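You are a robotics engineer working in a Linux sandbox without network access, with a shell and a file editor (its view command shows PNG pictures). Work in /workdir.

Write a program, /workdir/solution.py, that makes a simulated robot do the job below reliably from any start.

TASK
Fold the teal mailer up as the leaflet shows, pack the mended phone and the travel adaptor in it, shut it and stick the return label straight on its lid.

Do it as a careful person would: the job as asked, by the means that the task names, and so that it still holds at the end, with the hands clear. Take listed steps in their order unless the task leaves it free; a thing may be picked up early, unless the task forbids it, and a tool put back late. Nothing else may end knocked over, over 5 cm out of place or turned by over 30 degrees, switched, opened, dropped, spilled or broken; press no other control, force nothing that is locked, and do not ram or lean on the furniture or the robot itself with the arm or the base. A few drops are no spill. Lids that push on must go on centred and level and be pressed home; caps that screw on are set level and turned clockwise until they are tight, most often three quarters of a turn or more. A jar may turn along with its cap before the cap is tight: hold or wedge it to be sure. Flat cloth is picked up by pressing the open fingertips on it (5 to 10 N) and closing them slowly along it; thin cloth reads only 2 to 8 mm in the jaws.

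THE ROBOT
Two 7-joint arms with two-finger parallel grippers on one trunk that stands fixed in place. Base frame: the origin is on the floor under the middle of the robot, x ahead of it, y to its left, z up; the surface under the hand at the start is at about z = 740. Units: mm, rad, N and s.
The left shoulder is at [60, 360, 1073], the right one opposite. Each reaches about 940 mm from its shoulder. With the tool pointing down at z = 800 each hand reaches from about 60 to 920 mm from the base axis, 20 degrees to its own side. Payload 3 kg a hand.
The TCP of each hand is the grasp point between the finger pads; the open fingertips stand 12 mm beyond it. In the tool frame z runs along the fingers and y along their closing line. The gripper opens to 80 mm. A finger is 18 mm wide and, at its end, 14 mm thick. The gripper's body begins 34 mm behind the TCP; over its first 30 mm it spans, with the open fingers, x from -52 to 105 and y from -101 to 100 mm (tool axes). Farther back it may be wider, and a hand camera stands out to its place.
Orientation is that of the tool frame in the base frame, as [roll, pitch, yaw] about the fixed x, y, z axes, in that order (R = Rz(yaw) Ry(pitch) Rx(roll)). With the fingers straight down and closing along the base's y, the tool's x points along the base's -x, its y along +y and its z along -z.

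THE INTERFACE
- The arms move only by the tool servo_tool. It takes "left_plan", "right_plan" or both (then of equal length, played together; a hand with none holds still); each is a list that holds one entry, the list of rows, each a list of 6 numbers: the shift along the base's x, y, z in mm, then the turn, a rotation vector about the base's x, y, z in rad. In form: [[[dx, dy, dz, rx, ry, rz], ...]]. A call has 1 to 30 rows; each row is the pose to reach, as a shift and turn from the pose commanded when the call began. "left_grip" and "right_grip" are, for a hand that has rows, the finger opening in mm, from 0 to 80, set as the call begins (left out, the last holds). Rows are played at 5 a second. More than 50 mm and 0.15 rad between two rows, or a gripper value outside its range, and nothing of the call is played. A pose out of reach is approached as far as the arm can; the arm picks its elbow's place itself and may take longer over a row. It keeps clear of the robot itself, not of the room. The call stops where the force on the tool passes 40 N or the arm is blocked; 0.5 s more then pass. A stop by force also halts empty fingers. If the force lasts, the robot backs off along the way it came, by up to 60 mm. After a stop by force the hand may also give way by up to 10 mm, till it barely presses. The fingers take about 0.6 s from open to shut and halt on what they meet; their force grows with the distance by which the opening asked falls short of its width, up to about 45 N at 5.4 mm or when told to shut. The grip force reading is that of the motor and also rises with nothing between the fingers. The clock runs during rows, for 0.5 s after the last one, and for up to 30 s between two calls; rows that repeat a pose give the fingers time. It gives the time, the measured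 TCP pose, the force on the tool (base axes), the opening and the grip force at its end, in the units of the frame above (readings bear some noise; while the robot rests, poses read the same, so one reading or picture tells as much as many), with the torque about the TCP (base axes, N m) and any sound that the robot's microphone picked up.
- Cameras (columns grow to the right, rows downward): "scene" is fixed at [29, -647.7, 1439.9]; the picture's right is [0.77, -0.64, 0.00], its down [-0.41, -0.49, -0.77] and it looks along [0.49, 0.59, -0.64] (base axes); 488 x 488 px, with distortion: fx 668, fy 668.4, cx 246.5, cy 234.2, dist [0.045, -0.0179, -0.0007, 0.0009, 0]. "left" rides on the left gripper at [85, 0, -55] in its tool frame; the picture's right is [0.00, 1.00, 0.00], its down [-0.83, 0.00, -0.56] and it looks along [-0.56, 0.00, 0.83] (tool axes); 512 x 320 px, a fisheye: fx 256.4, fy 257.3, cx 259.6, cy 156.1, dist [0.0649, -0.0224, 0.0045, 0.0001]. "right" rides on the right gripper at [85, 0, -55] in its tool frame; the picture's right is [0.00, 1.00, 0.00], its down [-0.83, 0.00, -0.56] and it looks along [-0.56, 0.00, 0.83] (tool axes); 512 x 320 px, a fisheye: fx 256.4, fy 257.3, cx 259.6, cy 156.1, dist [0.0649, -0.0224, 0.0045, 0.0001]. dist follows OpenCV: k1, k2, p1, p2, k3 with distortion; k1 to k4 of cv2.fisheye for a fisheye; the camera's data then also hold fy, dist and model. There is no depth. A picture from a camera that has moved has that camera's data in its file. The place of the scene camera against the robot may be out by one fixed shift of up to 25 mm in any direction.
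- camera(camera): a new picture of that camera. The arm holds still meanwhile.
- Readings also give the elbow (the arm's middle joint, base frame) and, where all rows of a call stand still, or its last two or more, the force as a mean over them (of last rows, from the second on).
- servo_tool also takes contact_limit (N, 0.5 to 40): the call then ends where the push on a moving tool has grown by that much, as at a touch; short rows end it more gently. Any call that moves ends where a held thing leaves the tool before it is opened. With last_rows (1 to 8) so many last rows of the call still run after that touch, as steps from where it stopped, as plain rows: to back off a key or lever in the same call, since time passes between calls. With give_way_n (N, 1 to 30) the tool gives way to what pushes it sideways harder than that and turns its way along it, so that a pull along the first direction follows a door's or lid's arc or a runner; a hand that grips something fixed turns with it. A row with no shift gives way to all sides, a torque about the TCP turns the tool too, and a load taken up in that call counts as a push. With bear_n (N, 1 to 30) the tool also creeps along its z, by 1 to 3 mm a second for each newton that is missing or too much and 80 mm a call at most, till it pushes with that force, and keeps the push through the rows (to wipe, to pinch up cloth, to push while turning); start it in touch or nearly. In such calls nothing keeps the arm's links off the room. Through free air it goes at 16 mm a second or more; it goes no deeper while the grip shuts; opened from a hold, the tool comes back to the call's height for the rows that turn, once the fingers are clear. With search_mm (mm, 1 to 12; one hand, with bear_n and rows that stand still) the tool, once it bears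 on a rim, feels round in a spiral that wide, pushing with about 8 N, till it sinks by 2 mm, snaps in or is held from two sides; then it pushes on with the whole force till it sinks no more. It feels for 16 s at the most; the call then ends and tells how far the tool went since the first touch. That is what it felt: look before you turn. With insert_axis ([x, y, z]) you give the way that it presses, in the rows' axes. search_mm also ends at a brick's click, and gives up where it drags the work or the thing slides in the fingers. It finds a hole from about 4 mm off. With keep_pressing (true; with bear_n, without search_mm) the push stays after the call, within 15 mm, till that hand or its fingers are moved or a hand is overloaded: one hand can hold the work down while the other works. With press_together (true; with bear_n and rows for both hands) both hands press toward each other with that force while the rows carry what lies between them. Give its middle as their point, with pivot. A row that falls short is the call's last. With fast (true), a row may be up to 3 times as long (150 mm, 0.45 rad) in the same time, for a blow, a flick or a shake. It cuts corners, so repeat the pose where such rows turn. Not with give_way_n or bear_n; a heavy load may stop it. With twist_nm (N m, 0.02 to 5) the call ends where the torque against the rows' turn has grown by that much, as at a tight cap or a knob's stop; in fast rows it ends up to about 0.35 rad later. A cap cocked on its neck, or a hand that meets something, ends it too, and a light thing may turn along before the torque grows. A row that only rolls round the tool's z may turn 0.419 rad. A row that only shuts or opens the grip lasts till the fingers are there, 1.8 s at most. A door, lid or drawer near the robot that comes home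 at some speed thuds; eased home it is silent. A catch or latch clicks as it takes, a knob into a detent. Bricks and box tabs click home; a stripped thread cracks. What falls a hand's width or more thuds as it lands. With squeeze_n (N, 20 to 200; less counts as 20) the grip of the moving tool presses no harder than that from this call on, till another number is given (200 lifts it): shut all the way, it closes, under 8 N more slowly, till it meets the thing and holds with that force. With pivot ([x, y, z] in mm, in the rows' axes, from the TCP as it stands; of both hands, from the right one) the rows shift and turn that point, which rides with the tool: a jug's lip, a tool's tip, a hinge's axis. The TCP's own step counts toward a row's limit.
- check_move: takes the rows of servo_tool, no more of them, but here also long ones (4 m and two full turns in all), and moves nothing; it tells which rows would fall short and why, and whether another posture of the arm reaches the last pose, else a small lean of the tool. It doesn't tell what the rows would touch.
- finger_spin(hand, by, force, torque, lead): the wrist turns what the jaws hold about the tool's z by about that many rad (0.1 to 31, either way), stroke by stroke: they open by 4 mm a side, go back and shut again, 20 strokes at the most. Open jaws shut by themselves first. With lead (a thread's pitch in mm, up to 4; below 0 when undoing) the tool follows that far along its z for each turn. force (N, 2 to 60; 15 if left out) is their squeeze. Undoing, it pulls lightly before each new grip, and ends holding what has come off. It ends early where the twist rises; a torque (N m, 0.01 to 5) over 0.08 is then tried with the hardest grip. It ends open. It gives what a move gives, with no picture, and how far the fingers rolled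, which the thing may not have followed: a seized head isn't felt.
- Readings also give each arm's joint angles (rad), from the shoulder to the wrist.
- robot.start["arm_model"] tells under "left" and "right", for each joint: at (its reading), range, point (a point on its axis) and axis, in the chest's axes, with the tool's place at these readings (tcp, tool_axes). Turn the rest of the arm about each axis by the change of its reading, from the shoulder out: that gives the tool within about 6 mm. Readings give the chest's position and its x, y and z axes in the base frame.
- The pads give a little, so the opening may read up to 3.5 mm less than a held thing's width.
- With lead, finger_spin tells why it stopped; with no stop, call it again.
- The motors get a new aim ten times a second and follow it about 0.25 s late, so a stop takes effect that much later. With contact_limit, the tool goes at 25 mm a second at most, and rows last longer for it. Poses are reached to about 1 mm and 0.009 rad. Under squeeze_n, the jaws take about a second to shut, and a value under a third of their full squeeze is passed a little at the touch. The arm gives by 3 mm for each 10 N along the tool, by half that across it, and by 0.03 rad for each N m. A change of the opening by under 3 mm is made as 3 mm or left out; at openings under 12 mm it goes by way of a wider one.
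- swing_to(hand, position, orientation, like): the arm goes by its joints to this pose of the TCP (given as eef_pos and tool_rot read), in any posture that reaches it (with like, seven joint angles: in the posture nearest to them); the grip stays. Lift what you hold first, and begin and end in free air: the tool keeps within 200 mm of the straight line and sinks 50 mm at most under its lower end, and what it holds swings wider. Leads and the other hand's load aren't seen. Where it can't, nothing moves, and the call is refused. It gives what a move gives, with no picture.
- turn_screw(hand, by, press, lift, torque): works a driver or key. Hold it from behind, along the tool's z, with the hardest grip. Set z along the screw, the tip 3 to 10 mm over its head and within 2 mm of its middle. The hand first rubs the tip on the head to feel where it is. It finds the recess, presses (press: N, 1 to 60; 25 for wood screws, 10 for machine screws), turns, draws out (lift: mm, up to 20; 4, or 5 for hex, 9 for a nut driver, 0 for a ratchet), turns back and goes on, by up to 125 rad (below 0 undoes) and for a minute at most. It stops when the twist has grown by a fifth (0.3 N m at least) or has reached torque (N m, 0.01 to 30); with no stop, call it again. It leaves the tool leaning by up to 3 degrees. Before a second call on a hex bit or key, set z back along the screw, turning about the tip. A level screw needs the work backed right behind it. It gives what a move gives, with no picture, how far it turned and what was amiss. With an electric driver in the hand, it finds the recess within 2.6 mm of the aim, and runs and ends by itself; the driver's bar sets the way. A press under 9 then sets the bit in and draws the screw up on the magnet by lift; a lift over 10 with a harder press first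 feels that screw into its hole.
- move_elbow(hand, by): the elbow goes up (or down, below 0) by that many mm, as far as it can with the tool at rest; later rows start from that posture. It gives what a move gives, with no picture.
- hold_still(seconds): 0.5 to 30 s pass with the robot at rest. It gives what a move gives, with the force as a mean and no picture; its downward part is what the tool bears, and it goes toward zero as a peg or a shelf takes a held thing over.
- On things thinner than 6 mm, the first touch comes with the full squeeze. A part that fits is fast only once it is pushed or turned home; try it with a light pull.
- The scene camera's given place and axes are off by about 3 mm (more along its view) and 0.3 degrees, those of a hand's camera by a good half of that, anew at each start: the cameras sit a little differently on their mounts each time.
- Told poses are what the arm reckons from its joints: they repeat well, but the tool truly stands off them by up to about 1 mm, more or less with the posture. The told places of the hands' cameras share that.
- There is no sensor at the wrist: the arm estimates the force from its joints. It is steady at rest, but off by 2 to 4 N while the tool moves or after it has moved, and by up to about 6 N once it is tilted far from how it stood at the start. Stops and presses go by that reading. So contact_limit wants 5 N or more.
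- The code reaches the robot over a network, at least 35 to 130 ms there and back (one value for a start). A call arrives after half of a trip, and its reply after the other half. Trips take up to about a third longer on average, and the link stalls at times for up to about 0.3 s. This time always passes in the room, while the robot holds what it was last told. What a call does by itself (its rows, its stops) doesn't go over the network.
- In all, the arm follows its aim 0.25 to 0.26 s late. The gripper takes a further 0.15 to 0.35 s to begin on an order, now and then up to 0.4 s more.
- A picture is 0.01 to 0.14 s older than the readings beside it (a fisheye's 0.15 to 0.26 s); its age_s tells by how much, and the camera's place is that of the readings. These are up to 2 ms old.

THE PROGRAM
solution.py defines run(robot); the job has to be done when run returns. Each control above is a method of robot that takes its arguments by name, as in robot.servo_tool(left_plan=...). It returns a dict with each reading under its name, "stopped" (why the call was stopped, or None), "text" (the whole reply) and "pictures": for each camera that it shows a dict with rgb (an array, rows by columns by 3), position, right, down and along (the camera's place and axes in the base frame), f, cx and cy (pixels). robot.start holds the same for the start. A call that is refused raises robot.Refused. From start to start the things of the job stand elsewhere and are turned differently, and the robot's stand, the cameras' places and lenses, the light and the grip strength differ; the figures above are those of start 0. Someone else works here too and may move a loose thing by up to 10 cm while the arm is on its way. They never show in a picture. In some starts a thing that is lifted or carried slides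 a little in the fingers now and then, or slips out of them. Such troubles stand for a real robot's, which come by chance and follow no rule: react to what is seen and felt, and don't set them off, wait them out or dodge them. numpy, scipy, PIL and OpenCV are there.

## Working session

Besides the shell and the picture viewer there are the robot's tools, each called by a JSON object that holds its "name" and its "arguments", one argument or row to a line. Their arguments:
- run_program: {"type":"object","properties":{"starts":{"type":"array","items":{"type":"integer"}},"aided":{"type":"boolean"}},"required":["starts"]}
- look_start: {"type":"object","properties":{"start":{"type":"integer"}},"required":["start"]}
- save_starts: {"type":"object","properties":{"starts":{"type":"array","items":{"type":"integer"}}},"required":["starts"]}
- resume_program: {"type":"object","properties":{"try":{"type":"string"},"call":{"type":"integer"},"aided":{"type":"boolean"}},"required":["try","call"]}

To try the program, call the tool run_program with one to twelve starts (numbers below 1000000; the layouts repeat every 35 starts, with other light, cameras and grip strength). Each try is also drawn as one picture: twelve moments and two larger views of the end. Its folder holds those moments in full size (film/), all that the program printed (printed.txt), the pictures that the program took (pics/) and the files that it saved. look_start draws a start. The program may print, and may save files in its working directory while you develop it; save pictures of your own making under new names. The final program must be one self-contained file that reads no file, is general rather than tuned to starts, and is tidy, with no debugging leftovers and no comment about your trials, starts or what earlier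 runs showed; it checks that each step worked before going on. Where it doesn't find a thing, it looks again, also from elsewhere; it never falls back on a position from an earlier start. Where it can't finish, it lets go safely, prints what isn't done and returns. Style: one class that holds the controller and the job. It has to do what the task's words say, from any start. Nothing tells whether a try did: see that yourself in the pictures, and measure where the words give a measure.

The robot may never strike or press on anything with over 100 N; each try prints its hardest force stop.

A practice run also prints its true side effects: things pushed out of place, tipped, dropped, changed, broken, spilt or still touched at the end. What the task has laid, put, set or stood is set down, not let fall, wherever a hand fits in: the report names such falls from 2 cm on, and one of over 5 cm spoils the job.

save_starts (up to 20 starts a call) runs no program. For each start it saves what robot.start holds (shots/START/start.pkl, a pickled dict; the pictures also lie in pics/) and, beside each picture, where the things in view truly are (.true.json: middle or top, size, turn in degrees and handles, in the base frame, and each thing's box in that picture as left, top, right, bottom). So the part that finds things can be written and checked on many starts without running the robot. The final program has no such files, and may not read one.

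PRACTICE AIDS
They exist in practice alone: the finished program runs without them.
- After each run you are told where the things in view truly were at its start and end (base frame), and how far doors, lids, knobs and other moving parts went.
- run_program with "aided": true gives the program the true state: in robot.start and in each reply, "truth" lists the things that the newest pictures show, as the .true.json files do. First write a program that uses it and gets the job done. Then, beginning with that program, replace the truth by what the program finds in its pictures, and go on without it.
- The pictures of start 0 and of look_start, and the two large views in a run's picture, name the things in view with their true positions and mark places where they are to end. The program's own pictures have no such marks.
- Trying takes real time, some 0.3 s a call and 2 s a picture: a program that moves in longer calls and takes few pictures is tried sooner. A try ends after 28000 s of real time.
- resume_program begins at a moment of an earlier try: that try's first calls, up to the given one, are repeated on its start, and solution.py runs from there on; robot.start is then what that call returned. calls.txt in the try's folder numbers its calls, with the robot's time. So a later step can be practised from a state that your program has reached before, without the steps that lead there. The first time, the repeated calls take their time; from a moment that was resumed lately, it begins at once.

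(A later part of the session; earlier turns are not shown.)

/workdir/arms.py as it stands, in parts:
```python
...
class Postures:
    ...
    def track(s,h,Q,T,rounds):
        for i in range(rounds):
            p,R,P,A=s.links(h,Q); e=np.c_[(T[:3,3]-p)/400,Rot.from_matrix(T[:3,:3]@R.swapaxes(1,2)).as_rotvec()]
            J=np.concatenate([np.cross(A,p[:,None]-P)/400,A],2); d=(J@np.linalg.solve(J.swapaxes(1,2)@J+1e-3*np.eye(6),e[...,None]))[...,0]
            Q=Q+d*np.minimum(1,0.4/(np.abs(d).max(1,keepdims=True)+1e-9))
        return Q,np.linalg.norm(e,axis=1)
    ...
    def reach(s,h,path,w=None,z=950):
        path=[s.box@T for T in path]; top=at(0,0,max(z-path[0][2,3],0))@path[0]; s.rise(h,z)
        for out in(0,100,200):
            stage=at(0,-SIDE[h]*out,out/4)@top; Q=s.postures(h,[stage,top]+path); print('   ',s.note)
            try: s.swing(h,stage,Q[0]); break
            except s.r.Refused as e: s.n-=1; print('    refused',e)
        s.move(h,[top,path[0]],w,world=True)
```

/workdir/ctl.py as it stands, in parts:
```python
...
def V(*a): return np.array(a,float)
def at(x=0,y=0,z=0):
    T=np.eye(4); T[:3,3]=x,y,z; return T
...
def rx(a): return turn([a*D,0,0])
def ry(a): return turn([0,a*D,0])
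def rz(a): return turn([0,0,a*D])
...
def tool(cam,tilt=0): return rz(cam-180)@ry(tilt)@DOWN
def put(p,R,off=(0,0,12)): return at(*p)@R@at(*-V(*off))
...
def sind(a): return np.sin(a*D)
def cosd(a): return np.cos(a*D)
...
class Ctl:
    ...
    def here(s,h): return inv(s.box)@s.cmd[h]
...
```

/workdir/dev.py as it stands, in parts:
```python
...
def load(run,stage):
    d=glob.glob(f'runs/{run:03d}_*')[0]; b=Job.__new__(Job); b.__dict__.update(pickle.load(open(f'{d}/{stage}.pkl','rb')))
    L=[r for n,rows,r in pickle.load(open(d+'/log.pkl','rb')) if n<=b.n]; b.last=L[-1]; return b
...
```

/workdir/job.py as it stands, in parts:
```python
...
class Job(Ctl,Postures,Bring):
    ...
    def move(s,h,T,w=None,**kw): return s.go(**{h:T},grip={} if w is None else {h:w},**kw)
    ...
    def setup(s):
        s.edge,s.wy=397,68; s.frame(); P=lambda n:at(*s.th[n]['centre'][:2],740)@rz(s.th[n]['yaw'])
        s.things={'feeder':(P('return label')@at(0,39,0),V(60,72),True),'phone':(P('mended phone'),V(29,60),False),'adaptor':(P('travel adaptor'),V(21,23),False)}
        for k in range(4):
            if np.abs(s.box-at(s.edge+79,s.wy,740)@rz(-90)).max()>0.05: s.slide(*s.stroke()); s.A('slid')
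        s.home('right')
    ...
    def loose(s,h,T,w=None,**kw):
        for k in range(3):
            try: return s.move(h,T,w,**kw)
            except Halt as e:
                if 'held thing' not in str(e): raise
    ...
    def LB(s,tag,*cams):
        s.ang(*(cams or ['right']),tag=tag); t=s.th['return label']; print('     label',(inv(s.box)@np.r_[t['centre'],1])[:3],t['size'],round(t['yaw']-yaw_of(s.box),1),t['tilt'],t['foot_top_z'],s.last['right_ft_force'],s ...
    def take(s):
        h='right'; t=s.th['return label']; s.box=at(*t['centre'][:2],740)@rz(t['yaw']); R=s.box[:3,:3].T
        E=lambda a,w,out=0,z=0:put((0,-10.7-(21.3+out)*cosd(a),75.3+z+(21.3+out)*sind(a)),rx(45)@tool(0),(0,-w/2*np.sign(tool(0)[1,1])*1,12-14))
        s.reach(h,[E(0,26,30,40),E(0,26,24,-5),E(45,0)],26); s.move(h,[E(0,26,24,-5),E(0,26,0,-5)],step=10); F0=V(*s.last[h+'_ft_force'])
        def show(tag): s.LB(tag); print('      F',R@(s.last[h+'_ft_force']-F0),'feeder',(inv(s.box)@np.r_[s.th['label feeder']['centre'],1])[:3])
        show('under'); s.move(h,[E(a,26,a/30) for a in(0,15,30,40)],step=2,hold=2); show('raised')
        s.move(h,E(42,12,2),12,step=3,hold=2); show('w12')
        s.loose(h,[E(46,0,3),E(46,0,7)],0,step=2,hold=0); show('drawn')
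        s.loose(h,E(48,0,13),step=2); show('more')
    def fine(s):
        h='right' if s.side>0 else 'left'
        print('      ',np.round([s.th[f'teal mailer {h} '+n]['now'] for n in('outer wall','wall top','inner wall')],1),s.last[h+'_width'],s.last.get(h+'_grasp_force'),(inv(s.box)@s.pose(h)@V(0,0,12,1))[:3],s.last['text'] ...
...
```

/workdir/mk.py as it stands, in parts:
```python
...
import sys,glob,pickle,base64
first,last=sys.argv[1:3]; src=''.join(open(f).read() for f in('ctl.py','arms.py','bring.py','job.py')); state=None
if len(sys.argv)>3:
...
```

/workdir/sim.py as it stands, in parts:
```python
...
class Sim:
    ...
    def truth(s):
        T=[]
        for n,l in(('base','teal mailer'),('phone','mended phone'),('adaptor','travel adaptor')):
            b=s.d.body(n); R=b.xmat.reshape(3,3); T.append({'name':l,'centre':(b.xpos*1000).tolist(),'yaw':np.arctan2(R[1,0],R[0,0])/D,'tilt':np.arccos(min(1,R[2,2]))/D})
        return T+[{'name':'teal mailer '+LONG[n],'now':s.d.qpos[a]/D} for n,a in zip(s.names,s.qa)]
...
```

```bash
cd /workdir && cat > t10.py <<'E'
import pickle; from truth import truth
exec(open('ctl.py').read()+open('arms.py').read()+open('bring.py').read())
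class R: pass
class J(Ctl,Postures): pass
import sys
for k in range(35):
    st=pickle.load(open(f'shots/{k}/start.pkl','rb')); r=R(); r.start=st; b=J(r); t=truth(k); t={x['name']:x for x in t} if isinstance(t,list) else t
    L=at(*t['return label']['centre'][:2],740)@rz(t['return label']['yaw'])
    def margin(h,T):
        low,high=np.array(b.model[h]['range']).T; rng=np.random.default_rng(0)
        Q=V(0.3,0.2,0.1,2.0,0,0.7,-0.7)+rng.normal(0,1,(40,7))*V(1,.6,1,.4,.9,.5,1.6); Q,miss=b.track(h,Q,T,40)
        Q=(Q-(low+high)/2+np.pi)%(2*np.pi)-np.pi+(low+high)/2
        return (np.minimum(Q-low-0.35*np.eye(7)[3],high-Q).min(1)-20*np.maximum(miss-0.005,0)).max()
    o=[f'{max(margin("right",L@put((0,-20,80),rx(p)@tool(c))) for c in(0,180)):5.2f}' for p in(45,30,20,0)]
    o+=['|']
    for az in(0,25,50):
        o+=[f'{margin("left",L@put((-52,5,75),rz(az)@ry(-p)@tool(0),(-9,0,12))):5.2f}' for p in(45,60,75)]+['|']
    print(k,*o,int(np.linalg.norm((L@V(-52,5,75,1))[:3]-[60,360,1073])),flush=True)
E
python3 t10.py
```

```text
0  0.22  0.31  0.29  0.26 |  0.71  0.16 -0.16 |  0.83  0.74  0.58 |  0.85  0.83  0.78 | 813
1  0.84  0.90  0.91  1.04 |  0.55  0.52  0.44 |  0.68  0.72  0.69 |  0.56  0.65  0.37 | 859
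2  0.74  0.73  0.77  0.83 |  0.05 -0.08 -0.61 |  0.66  0.65  0.61 |  0.56  0.74  0.67 | 860
3  0.50  0.82  0.89  1.03 |  0.22  0.34  0.30 |  0.34  0.56  0.56 |  0.55  0.41 -0.01 | 906
4  0.41  0.33  0.28  0.30 |  0.87  0.81  0.72 |  0.96  0.94  0.89 |  0.91  0.50  0.43 | 774
5  1.03  1.05  1.08  1.11 | -1.44 -1.75 -2.15 | -1.56 -1.25 -1.60 | -2.60 -2.17 -2.17 | 983
6  0.55  0.86  0.89  1.02 | -0.77  0.01  0.11 | -0.07  0.01 -0.93 | -0.20  0.01  0.13 | 952
7  0.69  0.66  0.68  0.75 |  0.82  0.76  0.68 |  0.90  0.90  0.86 |  0.82  0.45  0.33 | 796
8  0.96  0.98  1.01  1.11 | -1.55 -2.06 -2.58 |  0.35  0.43  0.39 |  0.38  0.59  0.60 | 899
9  0.72  0.70  0.71  0.82 | -1.88 -2.05 -2.48 |  0.22  0.36  0.35 |  0.26  0.51  0.53 | 915
10  0.37  0.38  0.30  0.38 |  0.63  0.29 -0.19 |  0.73  0.74  0.67 |  0.68  0.67  0.62 | 860
11  0.54  0.58  0.51  0.62 |  0.90  0.86  0.79 |  0.93  0.92  0.82 |  0.75  0.20  0.04 | 781
12  0.96  0.99  1.00  1.11 |  0.35  0.24 -0.16 |  0.70  0.69  0.64 |  0.61  0.77  0.69 | 850
13  0.27  0.37  0.44  0.37 |  1.05  1.03  0.93 |  0.87  0.44  0.40 |  0.62  0.07 -0.08 | 738
14  0.12  0.34  0.47  0.38 |  0.65  0.78  0.75 |  0.62  0.28 -0.08 |  0.77  0.75  0.51 | 846
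15  0.51  0.63  0.56  0.68 |  0.71  0.17 -0.07 |  0.89  0.51  0.41 |  0.91  0.90  0.85 | 793
16  0.57  0.95  1.00  1.07 |  0.63  0.78  0.70 |  0.63  0.24 -0.15 |  0.77  0.78  0.61 | 846
17  0.33  0.52  0.47  0.56 |  0.93  0.68  0.71 |  0.48  0.03 -0.02 |  0.64  0.31  0.32 | 677
18  0.60  0.73  0.71  0.82 |  0.88  0.85  0.80 |  0.87  0.86  0.75 |  0.72  0.15 -0.10 | 793
19  0.26  0.61  0.56  0.67 |  0.90  0.48  0.44 |  0.64  0.08 -0.11 |  1.00  0.74  0.70 | 748
20  0.69  0.96  0.97  1.11 | -0.81 -0.11 -0.01 | -0.14 -0.16 -1.27 | -0.55 -0.17 -0.08 | 957
21  0.40  0.45  0.35  0.45 |  0.62  0.25 -0.20 |  0.76  0.77  0.69 |  0.72  0.70  0.65 | 850
22  0.33  0.52  0.47  0.55 |  0.49  0.73  0.62 |  0.66  0.30 -0.11 |  0.72  0.73  0.71 | 862
23  1.05  1.04  1.04  0.98 | -3.37 -3.69 -4.26 | -0.63 -0.36 -0.55 |  0.28  0.45  0.48 | 921
24  0.35  0.75  0.74  0.88 |  0.39  0.50  0.50 |  0.45  0.46  0.37 |  0.52  0.48  0.45 | 913
25  0.40  0.79  0.83  0.97 |  0.73  0.77  0.74 |  0.57  0.56  0.34 |  0.73  0.34  0.07 | 844
26  0.23  0.53  0.52  0.61 |  0.56  0.66  0.65 |  0.51  0.57  0.16 |  0.66  0.65  0.41 | 879
27  0.17  0.37  0.49  0.41 |  0.99  0.88  0.80 |  0.71  0.14 -0.02 |  0.88  0.39  0.32 | 763
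28  0.54  0.52  0.53  0.63 |  0.62  0.50  0.03 |  0.64  0.65  0.64 |  0.45  0.48  0.43 | 884
29  0.29  0.61  0.56  0.68 |  0.84  0.60  0.50 |  0.76  0.14 -0.12 |  0.92  0.86  0.73 | 796
30  0.49  0.82  0.82  0.93 | -1.12 -0.89 -1.07 |  0.16  0.37  0.40 |  0.37  0.31  0.20 | 931
31  0.20  0.34  0.41  0.34 |  0.61  0.06 -0.10 |  0.86  0.47  0.43 |  1.04  1.02  0.96 | 740
32  0.51  0.56  0.48  0.60 |  0.79  0.75  0.67 |  0.84  0.87  0.83 |  0.72  0.36  0.19 | 811
33  0.25  0.59  0.55  0.66 |  0.85  0.88  0.78 |  0.70  0.18 -0.06 |  0.87  0.53  0.41 | 799
34  0.91  0.92  0.91  0.83 | -4.71 -5.71 -6.21 | -1.72 -1.84 -2.09 |  0.28  0.40  0.39 | 912
```

```bash
cd /workdir && python3 - <<'E'
s=open('/workdir/job.py').read()
a=s.index("        E=lambda a,w,out=0"); b=s.index("    def fine(s")
s=s[:a]+'''        E=lambda a,w,out=0,z=0:put((-36,-10.7-(21.3+out)*cosd(a),75.3+z+(21.3+out)*sind(a)),rx(42)@tool(0),(0,w/2,1))
        s.reach(h,[E(0,26,30,40),E(0,26,24,-5),E(45,0)],26); s.move(h,[E(0,26,24,-5),E(0,26,0,-5)],step=10); F0=V(*s.last[h+'_ft_force']); M0=V(*s.last[h+'_ft_torque'])
        s.move(h,[E(a,26,a/30) for a in(0,15,30,43)],step=3); s.move(h,E(45,12,1),12,step=3); s.loose(h,E(48,0,2),0,step=2,hold=4); G=s.here(h); c=G[:3,3]
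        F=lambda:R@(s.last[h+'_ft_force']-F0)
        for k,M in enumerate([at()]*3+[ry(3),ry(6),rz(3),rz(-3),rz(3)@ry(5),rx(8),rx(-8),ry(-5)]):
            o=[]
            for y,z in((-5,2),(-3,8),(1,-1)):
                s.loose(h,at(*c)@at(0,y,z)@(M if z>0 else at())@at(*-c)@G,step=2,astep=2,hold=3); o+=[np.round(F()).astype(int),np.round(R@(s.last[h+'_ft_torque']-M0)*10).astype(int)]
            print(k,*o[:4])
            if np.linalg.norm(o[2])<4: break
        s.LB('end')
'''+s[b:]
open('/workdir/job.py','w').write(s)
E
python3 mk.py take take
```

```text
(no output)
```

{"name": "run_program", "arguments": {
  "starts": [33],
  "aided": true
}}

```text
start 33: the program ran to its end; ended at 19 s after 10 calls; force stops 0; side effects: ret label is still touched; picture: runs/089_start33/film.png
truly, at the start (base frame, mm): teal mailer middle [545.0, 33.0, 741.0], turned -99.0 degrees; mended phone middle [655.0, 378.0, 748.0], turned 86.0 degrees; teal mailer inside top [549.0, 32.0, 743.0], turned -99.0 degrees; travel adaptor middle [496.0, 517.0, 751.0], turned 148.0 degrees; return label middle [546.0, -275.0, 815.0], turned -81.0 degrees; label feeder middle [596.0, -267.0, 777.0], turned -81.0 degrees; teal mailer right lid wing middle [692.0, -92.0, 741.0], turned to 0.0 degrees (shut 90.0, open 0.0); teal mailer right back ear middle [609.0, -86.0, 741.0], turned to 0.0 degrees (shut 90.0, open 0.0); teal mailer right wall top middle [521.0, -120.0, 741.0], turned to -0.0 degrees (shut 90.0, open 0.0); teal mailer right outer wall middle [526.0, -86.0, 741.0], turned to -0.0 degrees (shut 90.0, open 0.0); teal mailer right inner wall middle [516.0, -154.0, 741.0], turned to -0.0 degrees (shut 90.0, open 0.0); teal mailer lid middle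 [707.0, 7.0, 741.0], turned to -0.0 degrees (shut 90.0, open 0.0); teal mailer left inner wall middle [574.0, 219.0, 741.0], turned to -0.0 degrees (shut 90.0, open 0.0); teal mailer back wall middle [627.0, 20.0, 741.0], turned to -0.0 degrees (shut 90.0, open 0.0); teal mailer left wall top middle [569.0, 186.0, 741.0], turned to -0.0 degrees (shut 90.0, open 0.0); teal mailer tuck flap middle [784.0, -5.0, 741.0], turned to -0.0 degrees (shut 90.0, open 0.0)
truly, at the end (base frame, mm): teal mailer middle [545.0, 33.0, 741.0], turned -99.0 degrees; mended phone middle [655.0, 378.0, 748.0], turned 86.0 degrees; teal mailer inside top [549.0, 32.0, 743.0], turned -99.0 degrees; travel adaptor middle [496.0, 517.0, 751.0], turned 148.0 degrees; return label middle [549.0, -275.0, 823.0], turned -81.0 degrees; label feeder middle [593.0, -267.0, 777.0], turned -80.0 degrees; teal mailer right inner wall middle [516.0, -154.0, 741.0], turned to -0.0 degrees (shut 90.0, open 0.0); teal mailer right wall top middle [521.0, -120.0, 741.0], turned to -0.0 degrees (shut 90.0, open 0.0); teal mailer right outer wall middle [526.0, -86.0, 741.0], turned to -0.0 degrees (shut 90.0, open 0.0); teal mailer right back ear middle [609.0, -86.0, 741.0], turned to 0.0 degrees (shut 90.0, open 0.0); teal mailer right front ear middle [448.0, -61.0, 741.0], turned to -0.0 degrees (shut 90.0, open 0.0); teal mailer right lid wing middle [692.0, -92.0, 741.0], turned to 0.0 degrees (shut 90.0, open 0.0); drive stand middle [568.0, -525.0, 754.0], turned 0.0 degrees; teal mailer back wall middle [627.0, 20.0, 741.0], turned to -0.0 degrees (shut 90.0, open 0.0); teal mailer front wall middle [463.0, 46.0, 741.0], turned to 0.0 degrees (shut 90.0, open 0.0); teal mailer lid middle [707.0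, 7.0, 741.0], turned to -0.0 degrees (shut 90.0, open 0.0)
truly, parts that move: teal mailer right lid wing turns from 90 (shut) to 0 (open) degrees: 0 at the start, 0 to 0 on the way, 0 at the end; teal mailer right back ear turns from 90 (shut) to 0 (open) degrees: 0 at the start, 0 to 0 on the way, 0 at the end; teal mailer right wall top turns from 90 (shut) to 0 (open) degrees: -0 at the start, -0 to -0 on the way, -0 at the end; teal mailer right outer wall turns from 90 (shut) to 0 (open) degrees: -0 at the start, -0 to -0 on the way, -0 at the end; teal mailer right inner wall turns from 90 (shut) to 0 (open) degrees: -0 at the start, -0 to -0 on the way, -0 at the end; teal mailer lid turns from 90 (shut) to 0 (open) degrees: -0 at the start, -0 to -0 on the way, -0 at the end; teal mailer left inner wall turns from 90 (shut) to 0 (open) degrees: -0 at the start, -0 to -0 on the way, -0 at the end; teal mailer back wall turns from 90 (shut) to 0 (open) degrees: -0 at the start, -0 to -0 on the way, -0 at the end
== take 0 0
    right margin 0.29 out 310 free 60 [1.41, -0.63, -1.36, 2.73, -2.09, 0.47, 0.1]
0 [1 9 0] [-2  0  4] [ 0  0 -3] [4 0 1]
[10] end | base [-304.4   47.2    1. ] yaw -99.0 t0
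     label [ 0.5  3.  83. ] [88.0, 64.0, 0.0] 0.0 0 [815.0, 832.0] [-3.7, -2.9, 5.9] 0.2
```

```bash
cd /workdir && wc -l ctl.py arms.py bring.py job.py mk.py && cat ctl.py && cat mk.py
```

```text
   86 ctl.py
   44 arms.py
   44 bring.py
  193 job.py
   23 mk.py
  390 total
import numpy as np, cv2, time
from scipy.spatial.transform import Rotation as Rot
np.set_printoptions(precision=1,suppress=True,linewidth=200)
D=np.pi/180
def V(*a): return np.array(a,float)
def at(x=0,y=0,z=0):
    T=np.eye(4); T[:3,3]=x,y,z; return T
def turn(v):
    T=np.eye(4); T[:3,:3]=Rot.from_rotvec(v).as_matrix(); return T
def rx(a): return turn([a*D,0,0])
def ry(a): return turn([0,a*D,0])
def rz(a): return turn([0,0,a*D])
inv=np.linalg.inv
DOWN=np.diag([-1.,1,-1,1])
def tool(cam,tilt=0): return rz(cam-180)@ry(tilt)@DOWN
def put(p,R,off=(0,0,12)): return at(*p)@R@at(*-V(*off))
def mirror(T,s): return np.diag([s,1,1,1.])@T@np.diag([1,s,1,1.])
def sind(a): return np.sin(a*D)
def cosd(a): return np.cos(a*D)
SH={'teal mailer ':'','front wall':'F','back wall':'B','left ':'l','right ':'r','front ear':'fe','back ear':'be','outer wall':'O','wall top':'T','inner wall':'I','lid wing':'W','tuck flap':'K','lid':'L'}
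LOG=[]
class Halt(Exception): pass
class Ctl:
    def __init__(s,robot):
        s.r=robot; s.last=robot.start; s.n=0; s.cmd={h:s.pose(h) for h in('left','right')}; s.box=at(0,0,740); s.th={}; s.local=type(robot).__name__=='Sim'
        s.model=robot.start.get('arm_model'); s.chest=at(*robot.start['chest position']); s.chest[:3,:3]=np.array(robot.start['chest axes']).T
        for t in robot.start.get('truth') or []: s.th[t['name']]=t
    def pose(s,h):
        T=at(*s.last[h+'_eef_pos']); T[:3,:3]=Rot.from_euler('xyz',s.last[h+'_tool_rot']).as_matrix(); return T
    def frame(s):
        m=s.th['teal mailer']; s.box=at(m['centre'][0],m['centre'][1],740)@rz(m['yaw'])
    def here(s,h): return inv(s.box)@s.cmd[h]
    def go(s,step=45,astep=8,grip={},hold=0,world=False,ease=True,**kw):
        T={h:kw.pop(h) for h in('left','right') if h in kw}
        T={h:[q if world else s.box@q for q in ([w] if isinstance(w,np.ndarray) else w)] for h,w in T.items()}
        for h in grip: T.setdefault(h,[s.cmd[h]])
        K=max(len(w) for w in T.values()); T={h:[s.cmd[h]]+w+[w[-1]]*(K-len(w)) for h,w in T.items()}
        d={h:[(b[:3,3]-a[:3,3],Rot.from_matrix(b[:3,:3]@a[:3,:3].T).as_rotvec()) for a,b in zip(w,w[1:])] for h,w in T.items()}
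        cost=np.max([[max(np.linalg.norm(p)/step,np.linalg.norm(v)/D/astep,1e-6) for p,v in w] for w in d.values()],0); cum=np.r_[0,np.cumsum(cost)]
        tail=[0.12,0.3,0.6] if ease and np.linalg.norm([w[-1][0] for w in d.values()],axis=1).max()/cost[-1]>12 else []
        left=np.r_[0,np.cumsum(tail)]; left=left[left<cum[-1]]; n=int(np.ceil(cum[-1]-left[-1]-1e-6)) or 1
        us=np.r_[np.linspace(0,cum[-1]-left[-1],n+1)[1:-1],cum[-1]-left[::-1]]; rows={h:[] for h in T}
        for u in us:
            k=min(np.searchsorted(cum,u,'right')-1,K-1); t=(u-cum[k])/cost[k]
            for h in T:
                Q=turn(d[h][k][1]*t)@T[h][k]; Q[:3,3]=T[h][k][:3,3]+d[h][k][0]*t; rows[h].append(Q)
        for h in T: rows[h]+=[rows[h][-1]]*hold
        N=len(us)+hold; i=0
        while i<N:
            m=min(N-i,20 if N-i>30 else 30); a={}
            rel=lambda h,Q:np.r_[Q[:3,3]-s.cmd[h][:3,3],Rot.from_matrix(Q[:3,:3]@s.cmd[h][:3,:3].T).as_rotvec()]
            while m>1 and max(np.linalg.norm(rel(h,Q)[3:]) for h in T for Q in rows[h][i:i+m])>2.9: m-=1
            for h in T:
                a[h+'_plan']=[[rel(h,Q).tolist() for Q in rows[h][i:i+m]]]
                if h in grip: a[h+'_grip']=grip[h]
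            s.last=s.r.servo_tool(**a,**kw); s.n+=1; i+=m
            LOG.append((s.n,{h:rows[h][i-m:i] for h in T},{k:v for k,v in s.last.items() if k not in('pictures','truth','text')}))
            short='out of reach' in s.last['text']
            for h in T: s.cmd[h]=s.pose(h) if s.last['stopped'] or short or 'bear_n' in kw else rows[h][i-1]
            ex=[l[:300] for l in s.last['text'].split('\n') if l and not l.startswith(('left_','right_','chest','clock','left joints allow','right joints allow','stops so'))]
            if ex: print('   #',s.n,ex)
            if short or s.last['stopped']:
                if short or 'contact_limit' not in kw: raise Halt(s.last['stopped'])
                break
        return s.last
    def swing(s,h,T,like):
        s.n+=1; s.last=s.r.swing_to(hand=h,position=T[:3,3].tolist(),orientation=Rot.from_matrix(T[:3,:3]).as_euler('xyz').tolist(),like=list(like)); s.cmd[h]=s.pose(h)
        LOG.append((s.n,{h:[]},{k:v for k,v in s.last.items() if k not in('pictures','truth','text')}))
        if s.last['stopped']: raise Halt(s.last['stopped'])
    def st(s,*hs,tag=''):
        R=s.box[:3,:3].T
        print(f'[{s.n}]',tag,*[x for h in hs for x in (h[0],'p',(inv(s.box)@s.pose(h))[:3,3],'e',R@(s.pose(h)-s.cmd[h])[:3,3],'F',R@s.last[h+'_ft_force'],'w',s.last[h+'_width'])])
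    def ang(s,*cams,tag=''):
        seen={}
        for c in cams or ['scene']:
            s.n+=1
            for t in s.r.camera(camera=c).get('truth') or []: seen[t['name']]=t
        s.th.update(seen); o=[]
        for n,t in sorted(seen.items()):
            if 'now' in t and abs(t['now'])>1.5 and not(abs(t['now']-90)<4 and 'lid' not in n and 'flap' not in n):
                for a,b in SH.items(): n=n.replace(a,b)
                o.append(f"{n}={t['now']:.0f}")
        m=seen.get('teal mailer')
        if m: o+=['| base',str((inv(s.box)@np.r_[m['centre'],1])[:3]),f"yaw {m['yaw']:.1f} t{m['tilt']:.0f}"]
        if s.local: o+=['|',s.r.contacts()]; s.r.snap(tag)
        print(f'[{s.n}]',tag,' '.join(o))
"""python3 mk.py first last [run]  : builds solution.py for stages first..last (state from that run's folder)"""
import sys,glob,pickle,base64
first,last=sys.argv[1:3]; src=''.join(open(f).read() for f in('ctl.py','arms.py','bring.py','job.py')); state=None
if len(sys.argv)>3:
    d=glob.glob(f'runs/{int(sys.argv[3]):03d}_*')[0]; raw=open(f'{d}/{sys.argv[4] if len(sys.argv)>4 else first}.pkl','rb').read()
    if len(sys.argv)>5: st=pickle.loads(raw); st['n']=int(sys.argv[5]); del st['cmd']; raw=pickle.dumps(st)
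    state=base64.b64encode(raw).decode()
    print('resume',d.split('/')[1],'call',pickle.loads(raw)['n'])
open('solution.py','w').write(src+f'''
import pickle,base64,traceback
STATE={state!r}
def run(robot):
    b=Job(robot); b.verbose=True
    if STATE: b.__dict__.update(pickle.loads(base64.b64decode(STATE)))
    try:
        for k in range(STAGES.index({first!r}),len(STAGES)+1):
            name=STAGES[k] if k<len(STAGES) else 'end'
            pickle.dump({{n:v for n,v in b.__dict__.items() if n not in('r','last')}},open(name+'.pkl','wb'))
            if k>STAGES.index({last!r}): break
            print('==',name,b.n,round(b.last['clock'])); getattr(b,name)()
    except Halt as e: print('HALT',e,[l for l in traceback.format_exc().split('\\n') if 'line' in l][1][-30:]); b.st('left','right'); b.ang('scene')
    finally: pickle.dump(LOG,open('log.pkl','wb'))
''')
```

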